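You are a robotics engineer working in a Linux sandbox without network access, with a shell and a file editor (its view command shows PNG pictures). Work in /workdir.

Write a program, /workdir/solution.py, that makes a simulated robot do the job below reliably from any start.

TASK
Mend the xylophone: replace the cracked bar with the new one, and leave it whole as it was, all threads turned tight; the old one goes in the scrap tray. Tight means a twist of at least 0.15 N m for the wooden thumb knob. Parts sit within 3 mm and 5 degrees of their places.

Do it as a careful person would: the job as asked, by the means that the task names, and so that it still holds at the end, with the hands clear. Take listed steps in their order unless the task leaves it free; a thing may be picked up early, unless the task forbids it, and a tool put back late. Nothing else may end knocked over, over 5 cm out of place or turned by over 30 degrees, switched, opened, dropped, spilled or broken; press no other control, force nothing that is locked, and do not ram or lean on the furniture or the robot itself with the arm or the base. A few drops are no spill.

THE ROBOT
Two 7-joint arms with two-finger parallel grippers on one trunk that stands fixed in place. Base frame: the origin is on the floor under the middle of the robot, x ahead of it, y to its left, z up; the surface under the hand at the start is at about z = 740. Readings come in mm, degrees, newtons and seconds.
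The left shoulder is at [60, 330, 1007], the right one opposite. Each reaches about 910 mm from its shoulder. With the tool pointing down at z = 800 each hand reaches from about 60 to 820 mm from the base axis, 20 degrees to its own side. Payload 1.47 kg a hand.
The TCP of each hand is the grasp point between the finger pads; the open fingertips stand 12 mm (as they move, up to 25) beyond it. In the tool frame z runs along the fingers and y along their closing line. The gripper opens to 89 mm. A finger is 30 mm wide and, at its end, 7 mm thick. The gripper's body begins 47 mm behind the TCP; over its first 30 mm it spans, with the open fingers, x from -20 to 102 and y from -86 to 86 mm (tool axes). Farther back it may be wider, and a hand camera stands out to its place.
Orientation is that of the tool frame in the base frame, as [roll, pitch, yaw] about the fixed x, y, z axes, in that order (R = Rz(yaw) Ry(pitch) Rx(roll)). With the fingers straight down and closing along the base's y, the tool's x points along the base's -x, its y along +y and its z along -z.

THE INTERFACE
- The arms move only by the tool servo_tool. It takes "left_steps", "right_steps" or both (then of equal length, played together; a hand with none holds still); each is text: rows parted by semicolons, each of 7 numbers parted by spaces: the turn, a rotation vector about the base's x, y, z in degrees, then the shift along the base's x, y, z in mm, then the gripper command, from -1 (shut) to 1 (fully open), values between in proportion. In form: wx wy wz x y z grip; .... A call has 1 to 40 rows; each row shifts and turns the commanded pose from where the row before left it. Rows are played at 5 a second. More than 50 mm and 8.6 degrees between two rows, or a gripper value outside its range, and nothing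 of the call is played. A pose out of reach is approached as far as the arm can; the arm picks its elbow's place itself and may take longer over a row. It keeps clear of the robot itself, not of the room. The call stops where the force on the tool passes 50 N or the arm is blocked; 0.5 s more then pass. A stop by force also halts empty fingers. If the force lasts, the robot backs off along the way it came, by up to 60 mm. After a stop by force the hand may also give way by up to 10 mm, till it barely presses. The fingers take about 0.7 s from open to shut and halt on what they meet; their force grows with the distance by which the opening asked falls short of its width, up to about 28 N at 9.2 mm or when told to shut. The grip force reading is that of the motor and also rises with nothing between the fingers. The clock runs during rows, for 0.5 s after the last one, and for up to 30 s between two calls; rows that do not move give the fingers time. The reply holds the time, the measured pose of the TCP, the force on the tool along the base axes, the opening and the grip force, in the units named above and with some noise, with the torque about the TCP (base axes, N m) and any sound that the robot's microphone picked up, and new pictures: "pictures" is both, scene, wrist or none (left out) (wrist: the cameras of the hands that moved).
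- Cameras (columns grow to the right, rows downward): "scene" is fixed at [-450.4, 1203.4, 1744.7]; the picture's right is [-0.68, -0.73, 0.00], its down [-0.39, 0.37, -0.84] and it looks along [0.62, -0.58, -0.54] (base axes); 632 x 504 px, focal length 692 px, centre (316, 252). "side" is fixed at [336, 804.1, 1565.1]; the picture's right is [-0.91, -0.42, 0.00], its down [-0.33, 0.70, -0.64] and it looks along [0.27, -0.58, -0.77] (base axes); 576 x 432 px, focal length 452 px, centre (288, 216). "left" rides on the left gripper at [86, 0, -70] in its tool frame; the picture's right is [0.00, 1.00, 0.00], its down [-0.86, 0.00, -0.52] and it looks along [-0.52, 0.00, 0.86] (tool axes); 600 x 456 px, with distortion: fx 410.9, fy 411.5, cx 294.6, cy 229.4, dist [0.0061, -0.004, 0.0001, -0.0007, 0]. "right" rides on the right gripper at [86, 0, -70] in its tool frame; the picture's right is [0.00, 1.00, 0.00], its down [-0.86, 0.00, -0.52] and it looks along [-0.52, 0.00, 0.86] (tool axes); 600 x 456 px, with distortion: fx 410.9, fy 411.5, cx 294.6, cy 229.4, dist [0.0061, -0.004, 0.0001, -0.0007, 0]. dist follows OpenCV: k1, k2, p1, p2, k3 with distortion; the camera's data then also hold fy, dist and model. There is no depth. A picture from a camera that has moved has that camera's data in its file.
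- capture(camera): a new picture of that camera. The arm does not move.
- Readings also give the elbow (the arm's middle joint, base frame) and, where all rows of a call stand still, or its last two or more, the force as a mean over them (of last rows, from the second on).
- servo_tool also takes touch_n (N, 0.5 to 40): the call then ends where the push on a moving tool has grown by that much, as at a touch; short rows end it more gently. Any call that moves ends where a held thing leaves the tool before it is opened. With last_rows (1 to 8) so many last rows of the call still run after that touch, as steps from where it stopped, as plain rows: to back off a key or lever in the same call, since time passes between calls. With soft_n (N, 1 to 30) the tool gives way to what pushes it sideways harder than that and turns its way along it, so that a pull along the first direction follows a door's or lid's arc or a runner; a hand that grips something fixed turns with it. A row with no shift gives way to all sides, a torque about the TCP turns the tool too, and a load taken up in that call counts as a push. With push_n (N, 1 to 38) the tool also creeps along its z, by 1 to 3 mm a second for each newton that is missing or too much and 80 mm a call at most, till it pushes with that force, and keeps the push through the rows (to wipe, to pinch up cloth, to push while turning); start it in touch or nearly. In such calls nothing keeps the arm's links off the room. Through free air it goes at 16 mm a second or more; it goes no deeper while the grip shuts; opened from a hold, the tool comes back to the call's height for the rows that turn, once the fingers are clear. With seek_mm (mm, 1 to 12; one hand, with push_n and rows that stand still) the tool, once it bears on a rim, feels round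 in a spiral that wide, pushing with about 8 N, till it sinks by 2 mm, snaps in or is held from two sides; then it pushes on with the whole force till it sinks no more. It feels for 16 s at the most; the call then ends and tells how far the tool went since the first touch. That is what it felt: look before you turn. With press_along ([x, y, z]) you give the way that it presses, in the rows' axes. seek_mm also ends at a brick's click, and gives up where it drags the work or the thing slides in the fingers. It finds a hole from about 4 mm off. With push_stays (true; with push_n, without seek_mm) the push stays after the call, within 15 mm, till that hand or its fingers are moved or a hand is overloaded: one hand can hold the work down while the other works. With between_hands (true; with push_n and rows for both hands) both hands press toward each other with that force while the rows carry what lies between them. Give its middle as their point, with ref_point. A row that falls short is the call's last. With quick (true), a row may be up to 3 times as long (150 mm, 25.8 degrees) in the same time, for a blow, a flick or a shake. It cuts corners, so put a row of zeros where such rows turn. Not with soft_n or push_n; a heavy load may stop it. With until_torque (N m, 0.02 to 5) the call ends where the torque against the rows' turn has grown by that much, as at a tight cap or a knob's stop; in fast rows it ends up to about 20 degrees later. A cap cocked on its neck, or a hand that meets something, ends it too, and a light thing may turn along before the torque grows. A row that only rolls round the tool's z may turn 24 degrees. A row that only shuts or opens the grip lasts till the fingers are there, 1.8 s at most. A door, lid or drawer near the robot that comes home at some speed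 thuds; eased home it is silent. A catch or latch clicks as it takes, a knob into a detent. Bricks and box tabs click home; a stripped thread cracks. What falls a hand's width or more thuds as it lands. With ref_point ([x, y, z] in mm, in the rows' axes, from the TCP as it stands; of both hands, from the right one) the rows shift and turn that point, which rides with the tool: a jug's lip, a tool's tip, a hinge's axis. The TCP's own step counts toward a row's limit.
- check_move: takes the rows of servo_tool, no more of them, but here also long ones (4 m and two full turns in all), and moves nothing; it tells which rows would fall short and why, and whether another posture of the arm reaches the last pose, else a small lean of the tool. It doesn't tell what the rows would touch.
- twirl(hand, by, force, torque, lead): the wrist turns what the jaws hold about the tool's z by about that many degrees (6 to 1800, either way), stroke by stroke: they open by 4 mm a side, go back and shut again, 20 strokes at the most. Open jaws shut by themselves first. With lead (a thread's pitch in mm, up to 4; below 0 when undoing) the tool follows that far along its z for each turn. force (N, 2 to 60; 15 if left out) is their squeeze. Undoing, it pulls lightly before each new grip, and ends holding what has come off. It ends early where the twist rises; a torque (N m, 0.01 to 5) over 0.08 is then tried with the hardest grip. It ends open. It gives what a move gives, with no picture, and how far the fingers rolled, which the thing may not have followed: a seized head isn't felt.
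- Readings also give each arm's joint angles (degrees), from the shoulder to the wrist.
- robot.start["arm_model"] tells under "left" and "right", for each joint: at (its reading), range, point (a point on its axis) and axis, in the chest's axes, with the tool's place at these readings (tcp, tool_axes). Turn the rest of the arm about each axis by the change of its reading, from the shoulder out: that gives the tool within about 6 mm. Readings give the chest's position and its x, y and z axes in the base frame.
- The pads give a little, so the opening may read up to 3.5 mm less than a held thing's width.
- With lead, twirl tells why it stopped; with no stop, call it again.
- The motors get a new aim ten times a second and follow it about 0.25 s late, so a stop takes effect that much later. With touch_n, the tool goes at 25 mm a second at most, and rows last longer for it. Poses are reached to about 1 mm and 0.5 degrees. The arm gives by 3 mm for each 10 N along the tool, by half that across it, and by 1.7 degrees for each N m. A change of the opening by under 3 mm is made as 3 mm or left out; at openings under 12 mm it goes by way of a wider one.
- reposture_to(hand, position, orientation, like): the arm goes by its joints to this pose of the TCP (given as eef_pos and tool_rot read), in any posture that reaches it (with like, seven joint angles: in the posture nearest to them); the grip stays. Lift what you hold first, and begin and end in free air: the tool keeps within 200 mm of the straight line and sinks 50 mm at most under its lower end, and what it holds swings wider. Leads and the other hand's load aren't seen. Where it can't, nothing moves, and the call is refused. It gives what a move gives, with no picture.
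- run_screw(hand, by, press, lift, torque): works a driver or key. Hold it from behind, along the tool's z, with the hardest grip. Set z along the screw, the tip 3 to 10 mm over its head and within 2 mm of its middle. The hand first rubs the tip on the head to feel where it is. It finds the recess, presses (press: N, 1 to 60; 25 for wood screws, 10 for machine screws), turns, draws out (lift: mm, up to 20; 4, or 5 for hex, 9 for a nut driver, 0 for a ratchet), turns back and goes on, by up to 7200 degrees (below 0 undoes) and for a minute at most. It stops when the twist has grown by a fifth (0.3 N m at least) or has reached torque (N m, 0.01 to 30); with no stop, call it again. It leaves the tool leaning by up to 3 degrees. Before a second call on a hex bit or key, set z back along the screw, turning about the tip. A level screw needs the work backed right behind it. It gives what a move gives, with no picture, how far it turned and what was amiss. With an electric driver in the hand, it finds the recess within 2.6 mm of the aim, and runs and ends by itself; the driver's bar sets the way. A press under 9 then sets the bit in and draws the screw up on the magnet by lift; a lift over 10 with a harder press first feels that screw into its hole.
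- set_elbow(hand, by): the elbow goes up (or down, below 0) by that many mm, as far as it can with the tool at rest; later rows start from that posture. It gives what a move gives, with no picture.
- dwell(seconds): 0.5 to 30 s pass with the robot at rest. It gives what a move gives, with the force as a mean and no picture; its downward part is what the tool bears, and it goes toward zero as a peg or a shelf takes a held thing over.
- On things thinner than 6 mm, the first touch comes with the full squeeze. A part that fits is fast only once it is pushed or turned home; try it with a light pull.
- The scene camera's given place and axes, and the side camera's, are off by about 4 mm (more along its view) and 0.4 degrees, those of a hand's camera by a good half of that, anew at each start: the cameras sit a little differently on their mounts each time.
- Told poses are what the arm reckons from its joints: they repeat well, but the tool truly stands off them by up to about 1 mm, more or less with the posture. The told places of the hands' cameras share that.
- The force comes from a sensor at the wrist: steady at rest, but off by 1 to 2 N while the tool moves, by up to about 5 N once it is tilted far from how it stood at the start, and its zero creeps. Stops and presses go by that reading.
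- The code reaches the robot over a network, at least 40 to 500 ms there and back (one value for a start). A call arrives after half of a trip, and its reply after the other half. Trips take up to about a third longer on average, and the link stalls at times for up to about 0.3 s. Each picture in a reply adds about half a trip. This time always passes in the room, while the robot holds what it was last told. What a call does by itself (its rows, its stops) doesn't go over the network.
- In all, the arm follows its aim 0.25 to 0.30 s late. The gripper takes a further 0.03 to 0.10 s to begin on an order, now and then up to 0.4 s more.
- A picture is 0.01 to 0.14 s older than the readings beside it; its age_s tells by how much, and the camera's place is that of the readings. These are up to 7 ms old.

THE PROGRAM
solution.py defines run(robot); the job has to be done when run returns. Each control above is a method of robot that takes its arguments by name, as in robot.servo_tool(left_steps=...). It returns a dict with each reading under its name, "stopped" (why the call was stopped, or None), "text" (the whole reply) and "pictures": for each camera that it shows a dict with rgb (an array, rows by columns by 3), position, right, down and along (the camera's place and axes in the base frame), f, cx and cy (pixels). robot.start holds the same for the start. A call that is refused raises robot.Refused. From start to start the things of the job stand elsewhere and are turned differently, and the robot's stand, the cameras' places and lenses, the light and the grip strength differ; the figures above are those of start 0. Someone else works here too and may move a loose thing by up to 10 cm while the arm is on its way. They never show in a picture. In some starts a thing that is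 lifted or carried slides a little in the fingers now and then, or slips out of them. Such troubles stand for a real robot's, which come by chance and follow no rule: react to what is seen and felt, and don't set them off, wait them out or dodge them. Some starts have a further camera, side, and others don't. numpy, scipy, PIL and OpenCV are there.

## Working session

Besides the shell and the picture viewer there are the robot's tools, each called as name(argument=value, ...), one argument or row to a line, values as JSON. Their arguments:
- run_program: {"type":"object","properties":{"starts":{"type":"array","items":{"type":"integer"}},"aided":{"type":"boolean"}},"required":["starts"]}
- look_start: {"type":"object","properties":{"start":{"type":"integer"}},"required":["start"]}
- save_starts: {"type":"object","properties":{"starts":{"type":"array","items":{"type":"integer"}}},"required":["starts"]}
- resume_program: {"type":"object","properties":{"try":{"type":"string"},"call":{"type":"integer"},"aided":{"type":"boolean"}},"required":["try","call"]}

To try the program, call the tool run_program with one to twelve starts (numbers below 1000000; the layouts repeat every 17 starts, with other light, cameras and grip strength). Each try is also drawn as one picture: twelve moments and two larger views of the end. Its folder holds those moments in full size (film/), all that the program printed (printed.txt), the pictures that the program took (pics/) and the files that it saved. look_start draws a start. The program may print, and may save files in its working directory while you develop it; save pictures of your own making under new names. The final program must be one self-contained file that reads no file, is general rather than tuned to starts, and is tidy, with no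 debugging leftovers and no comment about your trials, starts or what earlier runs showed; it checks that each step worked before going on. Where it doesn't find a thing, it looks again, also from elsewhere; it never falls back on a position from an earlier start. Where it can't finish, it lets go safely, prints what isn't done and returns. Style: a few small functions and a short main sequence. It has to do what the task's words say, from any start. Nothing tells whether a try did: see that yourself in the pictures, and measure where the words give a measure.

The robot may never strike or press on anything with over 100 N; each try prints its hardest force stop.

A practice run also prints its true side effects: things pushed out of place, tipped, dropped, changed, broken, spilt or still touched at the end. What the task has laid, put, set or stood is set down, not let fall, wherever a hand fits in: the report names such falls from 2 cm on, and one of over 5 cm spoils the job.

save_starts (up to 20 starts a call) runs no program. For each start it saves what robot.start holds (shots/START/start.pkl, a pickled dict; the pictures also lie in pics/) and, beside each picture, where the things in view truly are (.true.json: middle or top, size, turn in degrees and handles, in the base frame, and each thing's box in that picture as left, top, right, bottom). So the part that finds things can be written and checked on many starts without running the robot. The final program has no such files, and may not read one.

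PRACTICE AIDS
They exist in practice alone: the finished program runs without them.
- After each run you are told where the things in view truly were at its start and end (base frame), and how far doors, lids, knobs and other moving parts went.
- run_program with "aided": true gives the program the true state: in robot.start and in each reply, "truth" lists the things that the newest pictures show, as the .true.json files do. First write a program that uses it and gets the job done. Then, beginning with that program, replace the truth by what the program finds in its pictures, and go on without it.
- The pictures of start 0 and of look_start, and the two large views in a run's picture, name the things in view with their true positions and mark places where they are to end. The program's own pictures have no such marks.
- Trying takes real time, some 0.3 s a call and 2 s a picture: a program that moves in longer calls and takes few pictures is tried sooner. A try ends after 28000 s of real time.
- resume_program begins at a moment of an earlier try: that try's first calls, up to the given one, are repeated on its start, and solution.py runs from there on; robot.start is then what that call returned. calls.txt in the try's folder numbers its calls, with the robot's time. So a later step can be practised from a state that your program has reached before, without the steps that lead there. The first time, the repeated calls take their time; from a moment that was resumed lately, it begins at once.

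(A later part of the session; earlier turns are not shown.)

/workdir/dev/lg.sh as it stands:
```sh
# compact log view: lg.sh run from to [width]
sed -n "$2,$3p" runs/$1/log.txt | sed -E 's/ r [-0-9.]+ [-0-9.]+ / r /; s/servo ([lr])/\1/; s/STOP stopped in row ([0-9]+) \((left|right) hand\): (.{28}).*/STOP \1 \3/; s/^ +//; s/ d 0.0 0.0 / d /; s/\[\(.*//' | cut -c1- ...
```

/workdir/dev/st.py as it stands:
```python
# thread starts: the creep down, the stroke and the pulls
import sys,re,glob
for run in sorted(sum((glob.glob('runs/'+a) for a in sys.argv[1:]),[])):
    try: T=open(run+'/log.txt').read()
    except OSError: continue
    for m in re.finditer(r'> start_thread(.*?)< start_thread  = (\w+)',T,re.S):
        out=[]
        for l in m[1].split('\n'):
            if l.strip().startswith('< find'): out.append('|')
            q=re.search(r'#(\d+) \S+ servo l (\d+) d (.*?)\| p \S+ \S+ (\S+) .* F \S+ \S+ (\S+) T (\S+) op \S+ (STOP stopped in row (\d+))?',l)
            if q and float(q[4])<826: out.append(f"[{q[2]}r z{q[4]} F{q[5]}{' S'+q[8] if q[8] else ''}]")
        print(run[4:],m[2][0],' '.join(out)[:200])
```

run_program(
  starts=[136,137,138,139,140,141,142,143,144,145,146,147],
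  aided=true,
)

```text
start 136: the program ran to its end; ended at 621 s after 252 calls; force stops 0; side effects: none; picture: runs/031_start136/film.png
truly, at the start (base frame, mm): toy xylophone middle [641.0, 255.0, 765.0], turned -90.0 degrees; red bar middle [641.0, 363.0, 776.0], turned -90.0 degrees; orange bar middle [641.0, 309.0, 776.0], turned -90.0 degrees; yellow bar middle [641.0, 255.0, 776.0], turned -90.0 degrees; new bar middle [647.0, 557.0, 758.0], turned -98.0 degrees; blue bar middle [641.0, 147.0, 776.0], turned -90.0 degrees; wooden thumb knob middle [591.0, 363.0, 790.0], turned -90.0 degrees; wooden thumb knob middle [690.0, 363.0, 790.0], turned -90.0 degrees; wooden thumb knob middle [594.0, 309.0, 790.0], turned -90.0 degrees; wooden thumb knob middle [687.0, 309.0, 790.0], turned -90.0 degrees; wooden thumb knob middle [597.0, 255.0, 790.0], turned -90.0 degrees; wooden thumb knob middle [684.0, 255.0, 790.0], turned -90.0 degrees; wooden thumb knob middle [600.0, 201.0, 790.0], turned -90.0 degrees; wooden thumb knob middle [681.0, 201.0, 790.0], turned -90.0 degrees; wooden thumb knob middle [603.0, 147.0, 790.0], turned -90.0 degrees; wooden thumb knob middle [678.0, 147.0, 790.0], turned -90.0 degrees
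truly, at the end (base frame, mm): toy xylophone middle [638.0, 256.0, 765.0], turned -91.0 degrees; red bar middle [640.0, 364.0, 776.0], turned -91.0 degrees; orange bar middle [639.0, 310.0, 776.0], turned -91.0 degrees; yellow bar middle [638.0, 256.0, 776.0], turned -91.0 degrees; new bar middle [636.0, 202.0, 776.0], turned -91.0 degrees; blue bar middle [635.0, 148.0, 776.0], turned -91.0 degrees; wooden thumb knob middle [590.0, 365.0, 790.0], turned -91.0 degrees; wooden thumb knob middle [690.0, 363.0, 790.0], turned -91.0 degrees; wooden thumb knob middle [592.0, 311.0, 790.0], turned -91.0 degrees; wooden thumb knob middle [685.0, 309.0, 790.0], turned -91.0 degrees; wooden thumb knob middle [594.0, 257.0, 790.0], turned -91.0 degrees; wooden thumb knob middle [681.0, 255.0, 790.0], turned -91.0 degrees; wooden thumb knob middle [596.0, 203.0, 790.0], turned -167.0 degrees; wooden thumb knob middle [677.0, 201.0, 790.0], turned -174.0 degrees; wooden thumb knob middle [598.0, 149.0, 790.0], turned -91.0 degrees; wooden thumb knob middle [673.0, 147.0, 790.0], turned -91.0 degrees
The xylophone is mended.

start 137: the program ran to its end; ended at 692 s after 291 calls; force stops 0; side effects: none; picture: runs/031_start137/film.png
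truly, at the start (base frame, mm): toy xylophone middle [676.0, 78.0, 765.0], turned -90.0 degrees; red bar middle [676.0, 186.0, 776.0], turned -90.0 degrees; orange bar middle [676.0, 132.0, 776.0], turned -90.0 degrees; yellow bar middle [676.0, 78.0, 776.0], turned -90.0 degrees; new bar middle [668.0, 365.0, 758.0], turned -100.0 degrees; blue bar middle [676.0, -30.0, 776.0], turned -90.0 degrees; wooden thumb knob middle [626.0, 186.0, 790.0], turned -90.0 degrees; wooden thumb knob middle [726.0, 186.0, 790.0], turned -90.0 degrees; wooden thumb knob middle [629.0, 132.0, 790.0], turned -90.0 degrees; wooden thumb knob middle [723.0, 132.0, 790.0], turned -90.0 degrees; wooden thumb knob middle [632.0, 78.0, 790.0], turned -90.0 degrees; wooden thumb knob middle [719.0, 78.0, 790.0], turned -90.0 degrees; wooden thumb knob middle [636.0, 24.0, 790.0], turned -90.0 degrees; wooden thumb knob middle [716.0, 24.0, 790.0], turned -90.0 degrees; wooden thumb knob middle [639.0, -30.0, 790.0], turned -90.0 degrees; wooden thumb knob middle [713.0, -30.0, 790.0], turned -90.0 degrees
truly, at the end (base frame, mm): toy xylophone middle [675.0, 85.0, 765.0], turned -92.0 degrees; red bar middle [679.0, 193.0, 776.0], turned -92.0 degrees; orange bar middle [677.0, 139.0, 776.0], turned -92.0 degrees; yellow bar middle [675.0, 85.0, 776.0], turned -92.0 degrees; new bar middle [674.0, 31.0, 776.0], turned -91.0 degrees; blue bar middle [672.0, -23.0, 776.0], turned -92.0 degrees; wooden thumb knob middle [629.0, 194.0, 790.0], turned -92.0 degrees; wooden thumb knob middle [728.0, 191.0, 790.0], turned -92.0 degrees; wooden thumb knob middle [630.0, 140.0, 790.0], turned -92.0 degrees; wooden thumb knob middle [724.0, 137.0, 790.0], turned -92.0 degrees; wooden thumb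 knob middle [632.0, 86.0, 790.0], turned -92.0 degrees; wooden thumb knob middle [719.0, 83.0, 790.0], turned -92.0 degrees; wooden thumb knob middle [633.0, 32.0, 790.0], turned 144.0 degrees; wooden thumb knob middle [714.0, 30.0, 790.0], turned 42.0 degrees; wooden thumb knob middle [635.0, -22.0, 790.0], turned -92.0 degrees; wooden thumb knob middle [709.0, -24.0, 790.0], turned -92.0 degrees
The xylophone is mended.

start 138: the program ran to its end; ended at 622 s after 264 calls; force stops 0; side effects: none; picture: runs/031_start138/film.png
truly, at the start (base frame, mm): toy xylophone middle [605.0, 7.0, 765.0], turned -90.0 degrees; red bar middle [605.0, 115.0, 776.0], turned -90.0 degrees; orange bar middle [605.0, 61.0, 776.0], turned -90.0 degrees; yellow bar middle [605.0, 7.0, 776.0], turned -90.0 degrees; new bar middle [602.0, 309.0, 758.0], turned -101.0 degrees; blue bar middle [605.0, -101.0, 776.0], turned -90.0 degrees; wooden thumb knob middle [555.0, 115.0, 790.0], turned -90.0 degrees; wooden thumb knob middle [655.0, 115.0, 790.0], turned -90.0 degrees; wooden thumb knob middle [559.0, 61.0, 790.0], turned -90.0 degrees; wooden thumb knob middle [652.0, 61.0, 790.0], turned -90.0 degrees; wooden thumb knob middle [562.0, 7.0, 790.0], turned -90.0 degrees; wooden thumb knob middle [649.0, 7.0, 790.0], turned -90.0 degrees; wooden thumb knob middle [565.0, -47.0, 790.0], turned -90.0 degrees; wooden thumb knob middle [646.0, -47.0, 790.0], turned -90.0 degrees; wooden thumb knob middle [568.0, -101.0, 790.0], turned -90.0 degrees; wooden thumb knob middle [643.0, -101.0, 790.0], turned -90.0 degrees
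truly, at the end (base frame, mm): toy xylophone middle [604.0, 9.0, 765.0], turned -90.0 degrees; red bar middle [605.0, 117.0, 776.0], turned -90.0 degrees; orange bar middle [605.0, 63.0, 776.0], turned -90.0 degrees; yellow bar middle [604.0, 9.0, 776.0], turned -90.0 degrees; new bar middle [604.0, -45.0, 776.0], turned -91.0 degrees; blue bar middle [604.0, -99.0, 776.0], turned -90.0 degrees; wooden thumb knob middle [556.0, 117.0, 790.0], turned -90.0 degrees; wooden thumb knob middle [655.0, 117.0, 790.0], turned -90.0 degrees; wooden thumb knob middle [558.0, 63.0, 790.0], turned -90.0 degrees; wooden thumb knob middle [652.0, 63.0, 790.0], turned -90.0 degrees; wooden thumb knob middle [561.0, 9.0, 790.0], turned -90.0 degrees; wooden thumb knob middle [648.0, 9.0, 790.0], turned -90.0 degrees; wooden thumb knob middle [564.0, -45.0, 790.0], turned 153.0 degrees; wooden thumb knob middle [644.0, -45.0, 790.0], turned 157.0 degrees; wooden thumb knob middle [566.0, -99.0, 790.0], turned -90.0 degrees; wooden thumb knob middle [641.0, -99.0, 790.0], turned -90.0 degrees
The xylophone is mended.

start 139: the program ran to its end; ended at 606 s after 260 calls; force stops 0; side effects: none; picture: runs/031_start139/film.png
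truly, at the start (base frame, mm): toy xylophone middle [638.0, 117.0, 765.0], turned -98.0 degrees; red bar middle [652.0, 224.0, 776.0], turned -98.0 degrees; orange bar middle [645.0, 171.0, 776.0], turned -98.0 degrees; yellow bar middle [638.0, 117.0, 776.0], turned -98.0 degrees; new bar middle [640.0, 405.0, 758.0], turned -94.0 degrees; blue bar middle [623.0, 10.0, 776.0], turned -98.0 degrees; wooden thumb knob middle [603.0, 231.0, 790.0], turned -98.0 degrees; wooden thumb knob middle [701.0, 217.0, 790.0], turned -98.0 degrees; wooden thumb knob middle [599.0, 177.0, 790.0], turned -98.0 degrees; wooden thumb knob middle [691.0, 164.0, 790.0], turned -98.0 degrees; wooden thumb knob middle [594.0, 123.0, 790.0], turned -98.0 degrees; wooden thumb knob middle [681.0, 111.0, 790.0], turned -98.0 degrees; wooden thumb knob middle [590.0, 69.0, 790.0], turned -98.0 degrees; wooden thumb knob middle [670.0, 58.0, 790.0], turned -98.0 degrees; wooden thumb knob middle [586.0, 15.0, 790.0], turned -98.0 degrees; wooden thumb knob middle [660.0, 5.0, 790.0], turned -98.0 degrees
truly, at the end (base frame, mm): toy xylophone middle [634.0, 118.0, 765.0], turned -99.0 degrees; red bar middle [651.0, 225.0, 776.0], turned -99.0 degrees; orange bar middle [643.0, 172.0, 776.0], turned -99.0 degrees; yellow bar middle [634.0, 118.0, 776.0], turned -99.0 degrees; new bar middle [626.0, 65.0, 776.0], turned -99.0 degrees; blue bar middle [618.0, 12.0, 776.0], turned -99.0 degrees; wooden thumb knob middle [602.0, 233.0, 790.0], turned -99.0 degrees; wooden thumb knob middle [700.0, 217.0, 790.0], turned -99.0 degrees; wooden thumb knob middle [597.0, 179.0, 790.0], turned -99.0 degrees; wooden thumb knob middle [689.0, 164.0, 790.0], turned -99.0 degrees; wooden thumb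 knob middle [592.0, 125.0, 790.0], turned -99.0 degrees; wooden thumb knob middle [677.0, 111.0, 790.0], turned -99.0 degrees; wooden thumb knob middle [586.0, 71.0, 790.0], turned 157.0 degrees; wooden thumb knob middle [666.0, 59.0, 790.0], turned 168.0 degrees; wooden thumb knob middle [581.0, 17.0, 790.0], turned -99.0 degrees; wooden thumb knob middle [654.0, 6.0, 790.0], turned -99.0 degrees
The xylophone is mended.

start 140: the program ran to its end; ended at 646 s after 252 calls; force stops 0; side effects: none; picture: runs/031_start140/film.png
truly, at the start (base frame, mm): toy xylophone middle [570.0, 113.0, 765.0], turned -90.0 degrees; red bar middle [570.0, 221.0, 776.0], turned -90.0 degrees; orange bar middle [570.0, 167.0, 776.0], turned -90.0 degrees; yellow bar middle [570.0, 113.0, 776.0], turned -90.0 degrees; new bar middle [576.0, 411.0, 758.0], turned -98.0 degrees; blue bar middle [570.0, 5.0, 776.0], turned -90.0 degrees; wooden thumb knob middle [520.0, 221.0, 790.0], turned -90.0 degrees; wooden thumb knob middle [620.0, 221.0, 790.0], turned -90.0 degrees; wooden thumb knob middle [523.0, 167.0, 790.0], turned -90.0 degrees; wooden thumb knob middle [617.0, 167.0, 790.0], turned -90.0 degrees; wooden thumb knob middle [526.0, 113.0, 790.0], turned -90.0 degrees; wooden thumb knob middle [613.0, 113.0, 790.0], turned -90.0 degrees; wooden thumb knob middle [530.0, 59.0, 790.0], turned -90.0 degrees; wooden thumb knob middle [610.0, 59.0, 790.0], turned -90.0 degrees; wooden thumb knob middle [533.0, 5.0, 790.0], turned -90.0 degrees; wooden thumb knob middle [607.0, 5.0, 790.0], turned -90.0 degrees
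truly, at the end (base frame, mm): toy xylophone middle [567.0, 114.0, 765.0], turned -91.0 degrees; red bar middle [569.0, 222.0, 776.0], turned -91.0 degrees; orange bar middle [568.0, 168.0, 776.0], turned -91.0 degrees; yellow bar middle [567.0, 114.0, 776.0], turned -91.0 degrees; new bar middle [567.0, 60.0, 776.0], turned -91.0 degrees; blue bar middle [565.0, 6.0, 776.0], turned -91.0 degrees; wooden thumb knob middle [519.0, 223.0, 790.0], turned -91.0 degrees; wooden thumb knob middle [619.0, 221.0, 790.0], turned -91.0 degrees; wooden thumb knob middle [522.0, 169.0, 790.0], turned -91.0 degrees; wooden thumb knob middle [615.0, 167.0, 790.0], turned -91.0 degrees; wooden thumb knob middle [524.0, 115.0, 790.0], turned -91.0 degrees; wooden thumb knob middle [611.0, 114.0, 790.0], turned -91.0 degrees; wooden thumb knob middle [526.0, 61.0, 790.0], turned 160.0 degrees; wooden thumb knob middle [607.0, 60.0, 790.0], turned 164.0 degrees; wooden thumb knob middle [528.0, 7.0, 790.0], turned -91.0 degrees; wooden thumb knob middle [603.0, 6.0, 790.0], turned -91.0 degrees
The xylophone is mended.

start 141: the program ran to its end; ended at 618 s after 266 calls; force stops 0; side effects: none; picture: runs/031_start141/film.png
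truly, at the start (base frame, mm): toy xylophone middle [641.0, 113.0, 765.0], turned -90.0 degrees; red bar middle [641.0, 221.0, 776.0], turned -90.0 degrees; orange bar middle [641.0, 167.0, 776.0], turned -90.0 degrees; yellow bar middle [641.0, 113.0, 776.0], turned -90.0 degrees; new bar middle [630.0, 398.0, 758.0], turned -92.0 degrees; blue bar middle [641.0, 5.0, 776.0], turned -90.0 degrees; wooden thumb knob middle [591.0, 221.0, 790.0], turned -90.0 degrees; wooden thumb knob middle [690.0, 221.0, 790.0], turned -90.0 degrees; wooden thumb knob middle [594.0, 167.0, 790.0], turned -90.0 degrees; wooden thumb knob middle [687.0, 167.0, 790.0], turned -90.0 degrees; wooden thumb knob middle [597.0, 113.0, 790.0], turned -90.0 degrees; wooden thumb knob middle [684.0, 113.0, 790.0], turned -90.0 degrees; wooden thumb knob middle [600.0, 59.0, 790.0], turned -90.0 degrees; wooden thumb knob middle [681.0, 59.0, 790.0], turned -90.0 degrees; wooden thumb knob middle [603.0, 5.0, 790.0], turned -90.0 degrees; wooden thumb knob middle [678.0, 5.0, 790.0], turned -90.0 degrees
truly, at the end (base frame, mm): toy xylophone middle [640.0, 113.0, 765.0], turned -92.0 degrees; red bar middle [643.0, 221.0, 776.0], turned -92.0 degrees; orange bar middle [642.0, 167.0, 776.0], turned -92.0 degrees; yellow bar middle [640.0, 113.0, 776.0], turned -92.0 degrees; new bar middle [639.0, 59.0, 776.0], turned -92.0 degrees; blue bar middle [637.0, 5.0, 776.0], turned -92.0 degrees; wooden thumb knob middle [593.0, 222.0, 790.0], turned -92.0 degrees; wooden thumb knob middle [693.0, 219.0, 790.0], turned -92.0 degrees; wooden thumb knob middle [595.0, 168.0, 790.0], turned -92.0 degrees; wooden thumb knob middle [688.0, 165.0, 790.0], turned -92.0 degrees; wooden thumb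 knob middle [597.0, 114.0, 790.0], turned -92.0 degrees; wooden thumb knob middle [684.0, 111.0, 790.0], turned -92.0 degrees; wooden thumb knob middle [598.0, 60.0, 790.0], turned 33.0 degrees; wooden thumb knob middle [679.0, 58.0, 790.0], turned -72.0 degrees; wooden thumb knob middle [600.0, 6.0, 790.0], turned -92.0 degrees; wooden thumb knob middle [674.0, 4.0, 790.0], turned -92.0 degrees
The xylophone is mended.

start 142: the program ran to its end; ended at 582 s after 257 calls; force stops 0; side effects: none; picture: runs/031_start142/film.png
truly, at the start (base frame, mm): toy xylophone middle [676.0, 149.0, 765.0], turned -90.0 degrees; red bar middle [676.0, 257.0, 776.0], turned -90.0 degrees; orange bar middle [676.0, 203.0, 776.0], turned -90.0 degrees; yellow bar middle [676.0, 149.0, 776.0], turned -90.0 degrees; new bar middle [672.0, 450.0, 758.0], turned -83.0 degrees; blue bar middle [676.0, 41.0, 776.0], turned -90.0 degrees; wooden thumb knob middle [626.0, 257.0, 790.0], turned -90.0 degrees; wooden thumb knob middle [726.0, 257.0, 790.0], turned -90.0 degrees; wooden thumb knob middle [629.0, 203.0, 790.0], turned -90.0 degrees; wooden thumb knob middle [723.0, 203.0, 790.0], turned -90.0 degrees; wooden thumb knob middle [632.0, 149.0, 790.0], turned -90.0 degrees; wooden thumb knob middle [719.0, 149.0, 790.0], turned -90.0 degrees; wooden thumb knob middle [636.0, 95.0, 790.0], turned -90.0 degrees; wooden thumb knob middle [716.0, 95.0, 790.0], turned -90.0 degrees; wooden thumb knob middle [639.0, 41.0, 790.0], turned -90.0 degrees; wooden thumb knob middle [713.0, 41.0, 790.0], turned -90.0 degrees
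truly, at the end (base frame, mm): toy xylophone middle [675.0, 148.0, 765.0], turned -91.0 degrees; red bar middle [676.0, 256.0, 776.0], turned -91.0 degrees; orange bar middle [675.0, 202.0, 776.0], turned -91.0 degrees; yellow bar middle [675.0, 148.0, 776.0], turned -91.0 degrees; new bar middle [674.0, 94.0, 776.0], turned -91.0 degrees; blue bar middle [673.0, 40.0, 776.0], turned -91.0 degrees; wooden thumb knob middle [626.0, 257.0, 790.0], turned -91.0 degrees; wooden thumb knob middle [726.0, 256.0, 790.0], turned -91.0 degrees; wooden thumb knob middle [629.0, 203.0, 790.0], turned -91.0 degrees; wooden thumb knob middle [722.0, 202.0, 790.0], turned -91.0 degrees; wooden thumb knob middle [631.0, 149.0, 790.0], turned -91.0 degrees; wooden thumb knob middle [718.0, 148.0, 790.0], turned -91.0 degrees; wooden thumb knob middle [634.0, 95.0, 790.0], turned 161.0 degrees; wooden thumb knob middle [714.0, 94.0, 790.0], turned 168.0 degrees; wooden thumb knob middle [636.0, 41.0, 790.0], turned -91.0 degrees; wooden thumb knob middle [711.0, 40.0, 790.0], turned -91.0 degrees
The xylophone is mended.

start 143: the program ran to its end; ended at 671 s after 280 calls; force stops 0; side effects: none; picture: runs/031_start143/film.png
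truly, at the start (base frame, mm): toy xylophone middle [641.0, 43.0, 765.0], turned -90.0 degrees; red bar middle [641.0, 151.0, 776.0], turned -90.0 degrees; orange bar middle [641.0, 97.0, 776.0], turned -90.0 degrees; yellow bar middle [641.0, 43.0, 776.0], turned -90.0 degrees; new bar middle [611.0, 332.0, 758.0], turned -74.0 degrees; blue bar middle [641.0, -65.0, 776.0], turned -90.0 degrees; wooden thumb knob middle [591.0, 151.0, 790.0], turned -90.0 degrees; wooden thumb knob middle [690.0, 151.0, 790.0], turned -90.0 degrees; wooden thumb knob middle [594.0, 97.0, 790.0], turned -90.0 degrees; wooden thumb knob middle [687.0, 97.0, 790.0], turned -90.0 degrees; wooden thumb knob middle [597.0, 43.0, 790.0], turned -90.0 degrees; wooden thumb knob middle [684.0, 43.0, 790.0], turned -90.0 degrees; wooden thumb knob middle [600.0, -11.0, 790.0], turned -90.0 degrees; wooden thumb knob middle [681.0, -11.0, 790.0], turned -90.0 degrees; wooden thumb knob middle [603.0, -65.0, 790.0], turned -90.0 degrees; wooden thumb knob middle [678.0, -65.0, 790.0], turned -90.0 degrees
truly, at the end (base frame, mm): toy xylophone middle [640.0, 43.0, 765.0], turned -90.0 degrees; red bar middle [640.0, 151.0, 776.0], turned -90.0 degrees; orange bar middle [640.0, 97.0, 776.0], turned -90.0 degrees; yellow bar middle [640.0, 43.0, 776.0], turned -90.0 degrees; new bar middle [641.0, -11.0, 776.0], turned -90.0 degrees; blue bar middle [641.0, -65.0, 776.0], turned -90.0 degrees; wooden thumb knob middle [590.0, 151.0, 790.0], turned -90.0 degrees; wooden thumb knob middle [690.0, 151.0, 790.0], turned -90.0 degrees; wooden thumb knob middle [593.0, 97.0, 790.0], turned -90.0 degrees; wooden thumb knob middle [687.0, 97.0, 790.0], turned -90.0 degrees; wooden thumb knob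 middle [597.0, 43.0, 790.0], turned -90.0 degrees; wooden thumb knob middle [684.0, 43.0, 790.0], turned -90.0 degrees; wooden thumb knob middle [600.0, -11.0, 790.0], turned 162.0 degrees; wooden thumb knob middle [681.0, -11.0, 790.0], turned 146.0 degrees; wooden thumb knob middle [603.0, -65.0, 790.0], turned -90.0 degrees; wooden thumb knob middle [678.0, -65.0, 790.0], turned -90.0 degrees
The xylophone is mended.

start 144: the program ran to its end; ended at 563 s after 253 calls; force stops 0; side effects: none; picture: runs/031_start144/film.png
truly, at the start (base frame, mm): toy xylophone middle [641.0, 255.0, 765.0], turned -90.0 degrees; red bar middle [641.0, 363.0, 776.0], turned -90.0 degrees; orange bar middle [641.0, 309.0, 776.0], turned -90.0 degrees; yellow bar middle [641.0, 255.0, 776.0], turned -90.0 degrees; new bar middle [619.0, 545.0, 758.0], turned -108.0 degrees; blue bar middle [641.0, 147.0, 776.0], turned -90.0 degrees; wooden thumb knob middle [591.0, 363.0, 790.0], turned -90.0 degrees; wooden thumb knob middle [690.0, 363.0, 790.0], turned -90.0 degrees; wooden thumb knob middle [594.0, 309.0, 790.0], turned -90.0 degrees; wooden thumb knob middle [687.0, 309.0, 790.0], turned -90.0 degrees; wooden thumb knob middle [597.0, 255.0, 790.0], turned -90.0 degrees; wooden thumb knob middle [684.0, 255.0, 790.0], turned -90.0 degrees; wooden thumb knob middle [600.0, 201.0, 790.0], turned -90.0 degrees; wooden thumb knob middle [681.0, 201.0, 790.0], turned -90.0 degrees; wooden thumb knob middle [603.0, 147.0, 790.0], turned -90.0 degrees; wooden thumb knob middle [678.0, 147.0, 790.0], turned -90.0 degrees
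truly, at the end (base frame, mm): toy xylophone middle [639.0, 254.0, 765.0], turned -91.0 degrees; red bar middle [640.0, 362.0, 776.0], turned -91.0 degrees; orange bar middle [639.0, 308.0, 776.0], turned -91.0 degrees; yellow bar middle [639.0, 254.0, 776.0], turned -91.0 degrees; new bar middle [638.0, 199.0, 776.0], turned -91.0 degrees; blue bar middle [637.0, 146.0, 776.0], turned -91.0 degrees; wooden thumb knob middle [590.0, 362.0, 790.0], turned -91.0 degrees; wooden thumb knob middle [690.0, 361.0, 790.0], turned -91.0 degrees; wooden thumb knob middle [593.0, 308.0, 790.0], turned -91.0 degrees; wooden thumb knob middle [686.0, 307.0, 790.0], turned -91.0 degrees; wooden thumb knob middle [595.0, 254.0, 790.0], turned -91.0 degrees; wooden thumb knob middle [682.0, 253.0, 790.0], turned -91.0 degrees; wooden thumb knob middle [598.0, 200.0, 790.0], turned -168.0 degrees; wooden thumb knob middle [678.0, 199.0, 790.0], turned -168.0 degrees; wooden thumb knob middle [600.0, 146.0, 790.0], turned -91.0 degrees; wooden thumb knob middle [675.0, 145.0, 790.0], turned -91.0 degrees
The xylophone is mended.

start 145: the program ran to its end; ended at 736 s after 285 calls; force stops 0; side effects: none; picture: runs/031_start145/film.png
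truly, at the start (base frame, mm): toy xylophone middle [641.0, 113.0, 765.0], turned -90.0 degrees; red bar middle [641.0, 221.0, 776.0], turned -90.0 degrees; orange bar middle [641.0, 167.0, 776.0], turned -90.0 degrees; yellow bar middle [641.0, 113.0, 776.0], turned -90.0 degrees; new bar middle [636.0, 413.0, 758.0], turned -62.0 degrees; blue bar middle [641.0, 5.0, 776.0], turned -90.0 degrees; wooden thumb knob middle [591.0, 221.0, 790.0], turned -90.0 degrees; wooden thumb knob middle [690.0, 221.0, 790.0], turned -90.0 degrees; wooden thumb knob middle [594.0, 167.0, 790.0], turned -90.0 degrees; wooden thumb knob middle [687.0, 167.0, 790.0], turned -90.0 degrees; wooden thumb knob middle [597.0, 113.0, 790.0], turned -90.0 degrees; wooden thumb knob middle [684.0, 113.0, 790.0], turned -90.0 degrees; wooden thumb knob middle [600.0, 59.0, 790.0], turned -90.0 degrees; wooden thumb knob middle [681.0, 59.0, 790.0], turned -90.0 degrees; wooden thumb knob middle [603.0, 5.0, 790.0], turned -90.0 degrees; wooden thumb knob middle [678.0, 5.0, 790.0], turned -90.0 degrees
truly, at the end (base frame, mm): toy xylophone middle [641.0, 111.0, 765.0], turned -90.0 degrees; red bar middle [641.0, 219.0, 776.0], turned -90.0 degrees; orange bar middle [641.0, 165.0, 776.0], turned -90.0 degrees; yellow bar middle [641.0, 111.0, 776.0], turned -90.0 degrees; new bar middle [642.0, 58.0, 776.0], turned -90.0 degrees; blue bar middle [642.0, 3.0, 776.0], turned -90.0 degrees; wooden thumb knob middle [591.0, 218.0, 790.0], turned -89.0 degrees; wooden thumb knob middle [690.0, 219.0, 790.0], turned -89.0 degrees; wooden thumb knob middle [594.0, 165.0, 790.0], turned -89.0 degrees; wooden thumb knob middle [688.0, 165.0, 790.0], turned -89.0 degrees; wooden thumb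 knob middle [598.0, 111.0, 790.0], turned -89.0 degrees; wooden thumb knob middle [685.0, 111.0, 790.0], turned -89.0 degrees; wooden thumb knob middle [602.0, 57.0, 790.0], turned 161.0 degrees; wooden thumb knob middle [682.0, 57.0, 790.0], turned 108.0 degrees; wooden thumb knob middle [605.0, 3.0, 790.0], turned -89.0 degrees; wooden thumb knob middle [680.0, 3.0, 790.0], turned -89.0 degrees
The xylophone is mended.

start 146: the program ran to its end; ended at 669 s after 294 calls; force stops 0; side effects: none; picture: runs/031_start146/film.png
truly, at the start (base frame, mm): toy xylophone middle [676.0, 78.0, 765.0], turned -90.0 degrees; red bar middle [676.0, 186.0, 776.0], turned -90.0 degrees; orange bar middle [676.0, 132.0, 776.0], turned -90.0 degrees; yellow bar middle [676.0, 78.0, 776.0], turned -90.0 degrees; new bar middle [679.0, 379.0, 758.0], turned -87.0 degrees; blue bar middle [676.0, -30.0, 776.0], turned -90.0 degrees; wooden thumb knob middle [626.0, 186.0, 790.0], turned -90.0 degrees; wooden thumb knob middle [726.0, 186.0, 790.0], turned -90.0 degrees; wooden thumb knob middle [629.0, 132.0, 790.0], turned -90.0 degrees; wooden thumb knob middle [723.0, 132.0, 790.0], turned -90.0 degrees; wooden thumb knob middle [632.0, 78.0, 790.0], turned -90.0 degrees; wooden thumb knob middle [719.0, 78.0, 790.0], turned -90.0 degrees; wooden thumb knob middle [636.0, 24.0, 790.0], turned -90.0 degrees; wooden thumb knob middle [716.0, 24.0, 790.0], turned -90.0 degrees; wooden thumb knob middle [639.0, -30.0, 790.0], turned -90.0 degrees; wooden thumb knob middle [713.0, -30.0, 790.0], turned -90.0 degrees
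truly, at the end (base frame, mm): toy xylophone middle [677.0, 74.0, 765.0], turned -90.0 degrees; red bar middle [677.0, 182.0, 776.0], turned -90.0 degrees; orange bar middle [677.0, 128.0, 776.0], turned -90.0 degrees; yellow bar middle [677.0, 74.0, 776.0], turned -90.0 degrees; new bar middle [677.0, 19.0, 776.0], turned -90.0 degrees; blue bar middle [677.0, -34.0, 776.0], turned -90.0 degrees; wooden thumb knob middle [627.0, 182.0, 790.0], turned -90.0 degrees; wooden thumb knob middle [727.0, 182.0, 790.0], turned -90.0 degrees; wooden thumb knob middle [630.0, 128.0, 790.0], turned -90.0 degrees; wooden thumb knob middle [723.0, 128.0, 790.0], turned -90.0 degrees; wooden thumb knob middle [633.0, 74.0, 790.0], turned -90.0 degrees; wooden thumb knob middle [720.0, 74.0, 790.0], turned -90.0 degrees; wooden thumb knob middle [636.0, 20.0, 790.0], turned 148.0 degrees; wooden thumb knob middle [717.0, 20.0, 790.0], turned 165.0 degrees; wooden thumb knob middle [639.0, -34.0, 790.0], turned -90.0 degrees; wooden thumb knob middle [714.0, -34.0, 790.0], turned -90.0 degrees
The xylophone is mended.

start 147: the program ran to its end; ended at 642 s after 267 calls; force stops 0; side effects: none; picture: runs/031_start147/film.png
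truly, at the start (base frame, mm): toy xylophone middle [535.0, 78.0, 765.0], turned -90.0 degrees; red bar middle [535.0, 186.0, 776.0], turned -90.0 degrees; orange bar middle [535.0, 132.0, 776.0], turned -90.0 degrees; yellow bar middle [535.0, 78.0, 776.0], turned -90.0 degrees; new bar middle [526.0, 366.0, 758.0], turned -82.0 degrees; blue bar middle [535.0, -30.0, 776.0], turned -90.0 degrees; wooden thumb knob middle [485.0, 186.0, 790.0], turned -90.0 degrees; wooden thumb knob middle [584.0, 186.0, 790.0], turned -90.0 degrees; wooden thumb knob middle [488.0, 132.0, 790.0], turned -90.0 degrees; wooden thumb knob middle [581.0, 132.0, 790.0], turned -90.0 degrees; wooden thumb knob middle [491.0, 78.0, 790.0], turned -90.0 degrees; wooden thumb knob middle [578.0, 78.0, 790.0], turned -90.0 degrees; wooden thumb knob middle [494.0, 24.0, 790.0], turned -90.0 degrees; wooden thumb knob middle [575.0, 24.0, 790.0], turned -90.0 degrees; wooden thumb knob middle [497.0, -30.0, 790.0], turned -90.0 degrees; wooden thumb knob middle [572.0, -30.0, 790.0], turned -90.0 degrees
truly, at the end (base frame, mm): toy xylophone middle [534.0, 81.0, 765.0], turned -91.0 degrees; red bar middle [535.0, 189.0, 776.0], turned -91.0 degrees; orange bar middle [535.0, 135.0, 776.0], turned -91.0 degrees; yellow bar middle [534.0, 81.0, 776.0], turned -91.0 degrees; new bar middle [534.0, 27.0, 776.0], turned -91.0 degrees; blue bar middle [533.0, -27.0, 776.0], turned -91.0 degrees; wooden thumb knob middle [485.0, 189.0, 790.0], turned -91.0 degrees; wooden thumb knob middle [585.0, 188.0, 790.0], turned -91.0 degrees; wooden thumb knob middle [488.0, 135.0, 790.0], turned -91.0 degrees; wooden thumb knob middle [581.0, 134.0, 790.0], turned -91.0 degrees; wooden thumb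 knob middle [490.0, 81.0, 790.0], turned -91.0 degrees; wooden thumb knob middle [577.0, 80.0, 790.0], turned -91.0 degrees; wooden thumb knob middle [493.0, 27.0, 790.0], turned 166.0 degrees; wooden thumb knob middle [574.0, 26.0, 790.0], turned 105.0 degrees; wooden thumb knob middle [496.0, -27.0, 790.0], turned -91.0 degrees; wooden thumb knob middle [570.0, -28.0, 790.0], turned -91.0 degrees
The xylophone is mended.
```

```bash
cd /workdir; python3 dev/st.py '031_*'; python3 dev/sum2.py '031_*'; python3 dev/sumry.py '031_*' | cut -c1-260
```

```text
/031_start136 T | [10r z814.9 F0.5 S10] [19r z814.1 F-3.6]
/031_start136 T | [10r z814.9 F0.8 S10] [19r z814.4 F-3.8]
/031_start137 T | [10r z816.6 F0.7 S10] [19r z815.7 F-2.1]
/031_start137 T | [10r z815.2 F0.0 S9] [19r z814.9 F-3.9]
/031_start138 T | [10r z815.4 F1.4 S9] [19r z814.6 F-3.5]
/031_start138 T | [10r z814.7 F1.5 S10] [19r z814.3 F-2.7]
/031_start139 T | [10r z814.8 F0.3 S10] [19r z814.2 F-4.8]
/031_start139 T | [10r z813.3 F-0.2 S10] [19r z812.9 F-3.8]
/031_start140 T | [10r z814.7 F0.8 S10] [19r z814.1 F-3.7]
/031_start140 T | [10r z815.7 F0.7 S9] [19r z814.9 F-4.0]
/031_start141 T | [10r z815.2 F0.5 S10] [19r z814.6 F-4.0]
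/031_start141 T | [10r z814.9 F-2.5 S9] [19r z816.2 F-3.7]
/031_start142 T | [10r z814.5 F0.1 S10] [19r z813.8 F-4.4]
/031_start142 T | [10r z814.6 F0.9 S10] [19r z813.7 F-4.2]
/031_start143 T | [10r z814.7 F0.7 S10] [19r z814.2 F-3.8]
/031_start143 T | [10r z814.9 F0.7 S10] [19r z814.4 F-3.8]
/031_start144 T | [10r z814.1 F0.4 S10] [19r z812.9 F-4.6]
/031_start144 T | [10r z815.9 F0.2 S9] [19r z815.0 F-4.5]
/031_start145 T | [10r z815.6 F1.0 S9] [19r z815.0 F-3.1]
/031_start145 T | [10r z815.0 F1.0 S10] [19r z814.3 F-1.1]
/031_start146 T | [9r z814.1 F0.1 S9] [19r z813.2 F-4.0]
/031_start146 T | [10r z815.5 F0.6 S9] [19r z815.0 F-4.3]
/031_start147 T | [10r z815.6 F0.1 S10] [19r z815.2 F-4.5]
/031_start147 T | [10r z815.8 F0.3 S10] [19r z815.3 F-4.4]
031_start136 seat n=1 [0.7, 0.0, 0.0, 0.6] st1 st1 u8 u8 sd1 T-0.12,0.12 sd1 T-0.08,0.12
031_start137 seat n=2 [-0.3, 0.6, 0.2, 0.4] st1 st1 u8 u7 sd1 T-0.17,0.03 sd1 T-0.15,0.0
031_start138 seat n=2 [0.9, 0.8, 0.3, -0.2] st1 st1 u8 u8 sd1 T-0.11,0.08 sd1 T-0.13,0.04
031_start139 seat n=1 [0.1, 0.1, -0.2, 0.6] st1 st1 u8 u8 sd1 T-0.11,0.13 sd1 T-0.12,0.07
031_start140 seat n=2 [0.5, 0.9, 1.0, 0.8] st1 st1 u8 u8 sd1 T-0.17,0.12 sd1 T-0.17,0.05
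031_start141 seat n=4 [0.6, -0.3, 0.0, 0.4] st1 st1 u8 u8 sd1 T-0.16,0.01 sd1 T-0.17,0.03
031_start142 seat n=3 [0.0, 0.2, 0.1, -0.2] st1 st1 u8 u8 sd1 T-0.14,0.11 sd1 T-0.05,0.11
031_start143 seat n=2 [0.4, -0.1, 0.7, 0.9] st1 st1 u8 u8 sd1 T-0.13,0.12 sd1 T-0.16,0.24
031_start144 seat n=3 [0.3, -0.1, 0.2, -0.2] st1 st1 u8 u8 sd1 T-0.11,0.05 sd1 T-0.1,0.05
031_start145 seat n=3 [0.1, -0.2, 0.8, 0.5] st1 st1 u8 u8 sd1 T-0.11,0.06 sd1 T-0.1,0.09
031_start146 seat n=2 [0.0, -1.0, 1.1, 0.4] st1 st1 u8 u8 sd1 T-0.1,0.05 sd1 T-0.14,0.09
031_start147 seat n=2 [-0.0, 1.6, 0.1, 0.4] st1 st1 u8 u8 sd1 T-0.1,-0.01 sd1 T-0.15,0.02
031_start136 J1max 71 |  
031_start137 J1max 52 | slide@16 reposr@114 pick_knob=F@224 slide@283 
031_start138 J1max 59 | reposr@106 
031_start139 J1max 63 | reposr@107 
031_start140 J1max 84 |  
031_start141 J1max 58 | reposr@107 
031_start142 J1max 53 |  
031_start143 J1max 55 | slide@16 reposr@115 slide@271 
031_start144 J1max 66 |  
031_start145 J1max 57 | reposr@107 pick_knob=F@223 search@230 search@233 
031_start146 J1max 53 | slide@16 reposr@116 @135 STOP the held thing left the tool; the commanded pose is now lift_bar=F@135 slide@285 
031_start147 J1max 100 | @114 STOP the held thing left the tool; the commanded pose is now lift_bar=F@114 
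```

View /workdir/runs/031_start146/film.png

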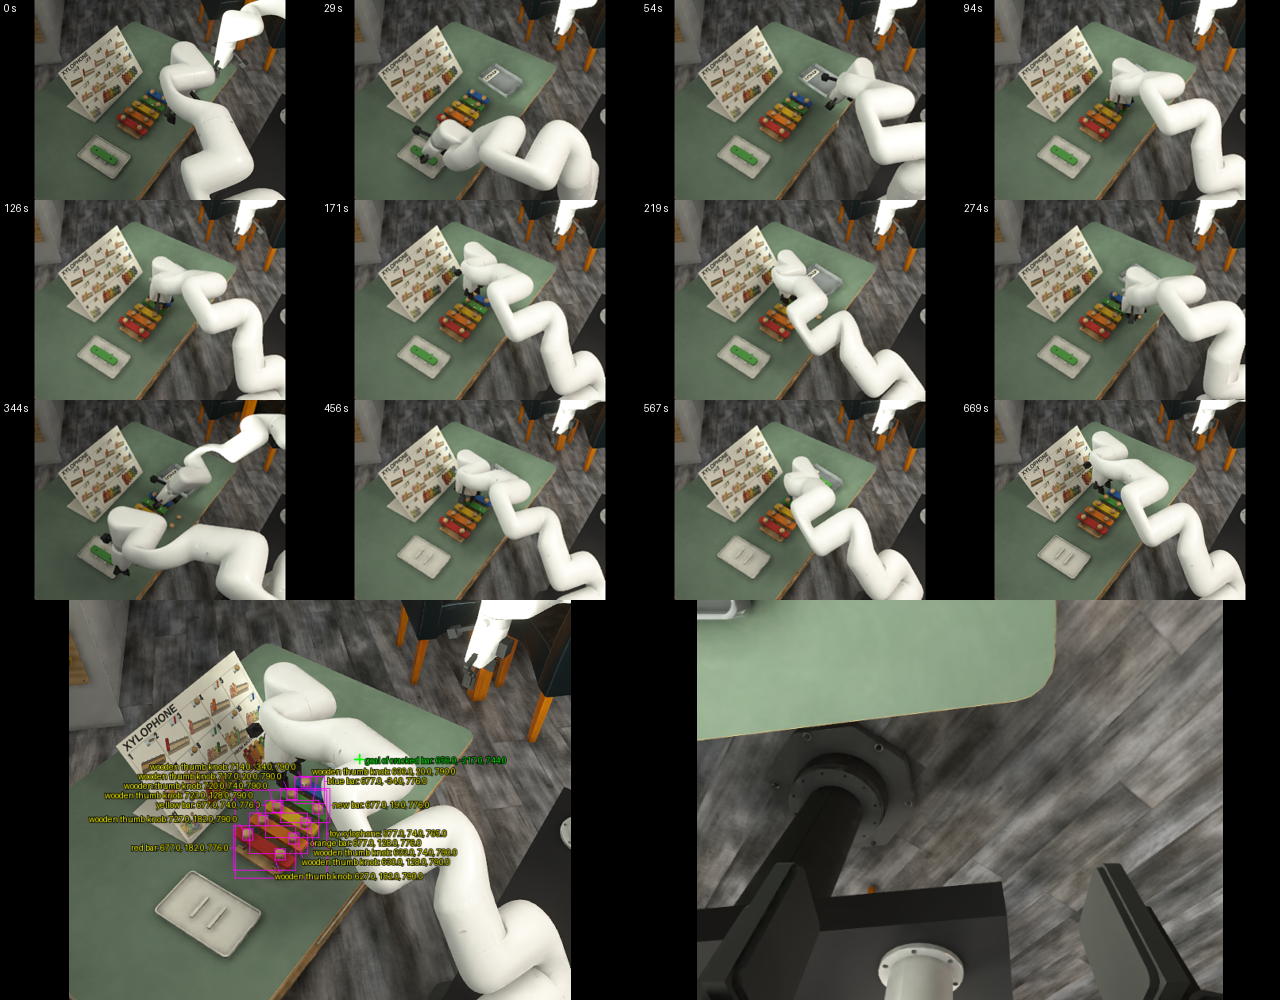

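```bash
cd /workdir; for r in 146:132:152 147:111:131; do IFS=: read s a b <<< "$r"; sed -n "/#$a /,/#$b /p" runs/031_start$s/log.txt | sed -E 's/ r [-0-9.]+ [-0-9.]+ / r /; s/servo ([lr])/\1/; s/STOP stopped in row ([0-9]+) \((left|right) hand\): (.{28}).*/STOP \1 \3/; s/^ +//; s/ d 0.0 0.0 / d /; s/\[\(.*//' | cut -c1-140 | grep -v "match\|< fit\|capture"; echo; done
```

```text
#132 328.1 r 2 d 0.4 0.6 0.1 -0.0 | p 655.7 31.3 826.7 r -0.4 J 23 57 16 37 F -0.3 0.0 -0.1 T 0.01 op 40.3 
#133 331.4 r 13 d -0.7 0.0 -30.3 0.0 | p 654.8 31.4 796.9 r -0.5 J 23 59 15 37 F 0.1 0.0 0.1 T 0.01 op 40.3 
#134 332.5 r 1 d 0.0 0.0 | p 654.6 31.2 796.7 r -0.5 J 23 59 15 37 F -0.3 -0.1 -0.5 T 0.02 op 34.1 
< grip_bar  = True
> lift_bar (right) 
#135 334.5 r 15 d 37.3 0.0 | p 654.7 31.1 814.6 r -0.4 J 23 58 16 37 F -0.2 0.0 -0.3 T 0.01 op 0.0 STOP 8 the held thing left the tool
< lift_bar  = False
> leave_bar (right, cracked bar) 
#136 335.8 r 1 d 0.0 0.0 | p 654.6 31.1 814.7 r -0.4 J 23 58 16 37 F -0.1 -0.1 -0.3 T 0.01 op 40.1 
#137 337.1 r 3 d 45.3 0.0 | p 654.2 31.4 859.6 r -0.4 J 23 56 16 37 F -0.2 -0.1 -0.4 T 0.0 op 40.1 
< leave_bar  = None
#138 338.4 r 1 d 0.0 0.0 | p 654.3 31.3 859.3 r -0.4 J 23 56 16 37 F -0.3 0.1 -0.1 T 0.01 op 88.3 
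> find (right, scrap tray, 220) {'lean': 20}
#139 340.9 r 8 d -72.7 -238.7 101.5 -7.1 | p 581.5 -207.9 961.6 r -7.5 J 4 1 11 30 F -0.8 -0.4 -0.4 T 0.05 op 88.3 
< find  = [ 656.2 -217.1 754. -0. -0. -7.5]
> find (right, cracked bar) {'lean': 27.0}
#141 343.9 r 8 d 27.8 239.3 -107.5 6.9 | p 609.8 32.8 853.6 r -0.6 J 27 31 10 68 F -1.4 -0.6 -0.4 T 0.06 op 88.3 
< find  = [654.6 31.4 775.6 0. -0.7 -0.6]
< least_lean (right, ([655. 31.3 775.9 0. 0. -0.4], [ 656.2 -217.1 750. 0. -0. -7.5])) = 0
> grip_bar (right, [655. 31.3 775.9 0. 0. -0.4], 0, 0) 
#143 345.9 r 1 d 0.0 0.0 | p 609.8 32.4 853.8 r -0.7 J 27 31 10 68 F -0.9 -0.4 -0.4 T 0.04 op 40.1 
#144 347.6 r 5 d 45.2 -1.1 -27.4 0.3 | p 654.7 30.7 826.3 r -0.3 J 21 57 20 39 F -0.1 -0.1 -0.2 T 0.01 op 39.6 
#145 350.7 r 12 d 0.3 0.6 -29.9 0.0 | p 655.3 31.3 796.5 r -0.4 J 21 59 19 39 F -0.4 0.1 -0.2 T 0.02 op 39.6 
#146 351.8 r 1 d 0.0 0.0 | p 654.8 32.0 796.4 r -0.4 J 21 59 19 39 F -0.5 0.1 -0.2 T 0.02 op 34.1 
< grip_bar  = True
> lift_bar (right) 
#147 355.7 r 16 d 37.6 0.0 | p 655.1 31.6 834.9 r -0.4 J 21 57 20 38 F -0.1 0.1 -0.6 T 0.01 op 34.1 
< lift_bar  = True
> lay_bar (right, [ 656.2 -217.1 750. 0. -0. -7.5], 0) 
#148 358.6 r 11 d 1.1 -248.7 0.0 -7.1 | p 655.9 -217.1 834.8 r -7.2 J -5 36 20 26 F -0.3 0.0 -0.6 T 0.01 op 34.1 
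#149 365.0 r 29 d -72.3 0.0 | p 655.9 -216.7 770.4 r -7.2 J -5 42 19 28 F -0.4 0.5 -0.2 T 0.02 op 34.1 STOP 28 the force on the tool change
< lay_bar  = None
> leave_bar (right, cracked bar) 
#150 366.1 r 1 d 0.0 0.0 | p 655.9 -216.7 770.4 r -7.2 J -5 42 19 28 F -0.1 0.0 -0.3 T 0.01 op 40.3 
#151 367.9 r 5 d 89.6 0.0 | p 655.8 -217.1 860.0 r -7.2 J -6 33 21 26 F 0.0 -0.2 -0.3 T 0.01 op 40.3 
< leave_bar  = None
#152 369.2 r 1 d 0.0 0.0 | p 655.8 -217.1 859.7 r -7.2 J -6 33 21 26 F 0.0 -0.3 -0.4 T 0.01 op 88.3 

#111 293.3 l 2 d -0.7 0.6 -0.3 0.1 | p 534.4 25.8 826.9 r -0.2 J 53 29 -24 22 F 0.2 0.0 -0.3 T -0.02 op 39.9 
#112 296.7 l 13 d -0.1 0.2 -30.3 0.0 | p 534.4 26.4 796.4 r -0.2 J 54 32 -24 20 F -0.1 0.0 -0.3 T -0.01 op 39.9 
#113 297.9 l 1 d 0.0 0.0 | p 534.5 26.4 796.5 r -0.2 J 54 32 -24 20 F 0.1 -0.4 -0.1 T -0.02 op 33.9 
< grip_bar  = True
> lift_bar (left) 
#114 300.6 l 16 d 37.5 0.0 | p 533.8 26.4 820.0 r -0.2 J 54 30 -25 21 F 0.0 -0.1 -0.5 T -0.01 op 0.0 STOP 11 the held thing left the tool
< lift_bar  = False
> leave_bar (left, cracked bar) 
#115 301.9 l 1 d 0.0 0.0 | p 533.8 26.5 820.2 r -0.2 J 54 30 -25 21 F 0.2 -0.2 -0.5 T -0.02 op 39.9 
#116 303.4 l 3 d 39.8 0.0 | p 534.5 26.6 860.0 r -0.2 J 55 26 -26 23 F 0.0 -0.4 -0.6 T -0.02 op 39.9 
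< leave_bar  = None
#117 304.8 l 1 d 0.0 0.0 | p 534.4 26.5 859.7 r -0.2 J 55 26 -26 23 F -0.1 -0.3 -0.4 T -0.01 op 88.8 
> find (left, scrap tray, 220) {'lean': 20}
#118 307.4 l 9 d -92.0 -267.7 101.6 4.2 | p 441.3 -242.0 961.6 r 3.9 J 79 41 -27 63 F 0.0 -0.1 0.1 T -0.01 op 88.8 
< find  = [ 517.6 -235.7 754.4 -0. 0. 3.9]
> find (left, cracked bar) {'lean': 27.0}
#120 310.6 l 9 d 47.1 268.6 -107.5 -4.1 | p 488.4 27.3 854.2 r 0.1 J 82 13 -44 62 F 0.0 -0.3 0.6 T 0.01 op 88.8 
< find  = [534.3 26.6 775.9 -0. -0.4 -0.1]
< least_lean (left, ([534.3 26. 776.1 0. 0. -0.1], [ 497.9 -212. 750. 0. -0. 3.9])) = 0
> grip_bar (left, [534.3 26. 776.1 0. 0. -0.1], 0, 0) 
#122 312.8 l 1 d 0.0 0.0 | p 488.4 27.0 854.2 r 0.1 J 82 13 -44 62 F 0.0 -0.4 0.7 T 0.02 op 40.5 
#123 314.7 l 5 d 45.9 -1.0 -27.6 -0.2 | p 535.3 26.1 825.9 r -0.1 J 51 29 -21 23 F 0.2 -0.4 0.0 T -0.01 op 40.5 
#124 315.8 l 2 d -1.0 -0.1 0.7 -0.0 | p 533.6 25.8 827.0 r -0.1 J 51 28 -21 23 F 0.1 -0.2 -0.2 T -0.01 op 40.5 
#125 317.1 l 2 d 0.7 0.2 -0.4 -0.0 | p 534.9 25.5 827.1 r -0.1 J 51 29 -21 24 F 0.5 -0.1 -0.2 T -0.01 op 40.5 
#126 320.4 l 13 d -0.6 0.5 -30.5 0.0 | p 534.8 26.1 797.0 r 0.0 J 50 31 -20 23 F 0.0 0.0 -0.1 T -0.01 op 40.5 
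#127 321.7 l 1 d 0.0 0.0 | p 534.8 26.0 797.2 r -0.1 J 50 31 -20 23 F 0.1 -0.5 0.0 T -0.02 op 33.9 
< grip_bar  = True
> lift_bar (left) 
#128 325.5 l 15 d 36.8 0.0 | p 534.9 26.2 835.3 r 0.0 J 51 28 -21 24 F 0.1 -0.1 -0.4 T -0.01 op 33.9 
< lift_bar  = True
> lay_bar (left, [ 497.9 -212. 750. 0. -0. 3.9], 0) 
#129 328.5 l 11 d -37.0 -238.2 0.0 3.9 | p 497.9 -212.1 835.2 r 3.4 J 59 56 -16 48 F -0.1 0.0 -0.2 T 0.0 op 33.9 
#130 334.9 l 30 d -72.7 0.0 | p 498.0 -211.9 771.4 r 3.4 J 59 60 -15 48 F 0.2 0.3 0.6 T -0.01 op 33.9 STOP 28 the force on the tool change
< lay_bar  = None
> leave_bar (left, cracked bar) 
#131 336.1 l 1 d 0.0 0.0 | p 498.0 -211.9 771.3 r 3.4 J 59 60 -15 48 F 0.0 0.0 0.1 T 0.0 op 40.5 
```

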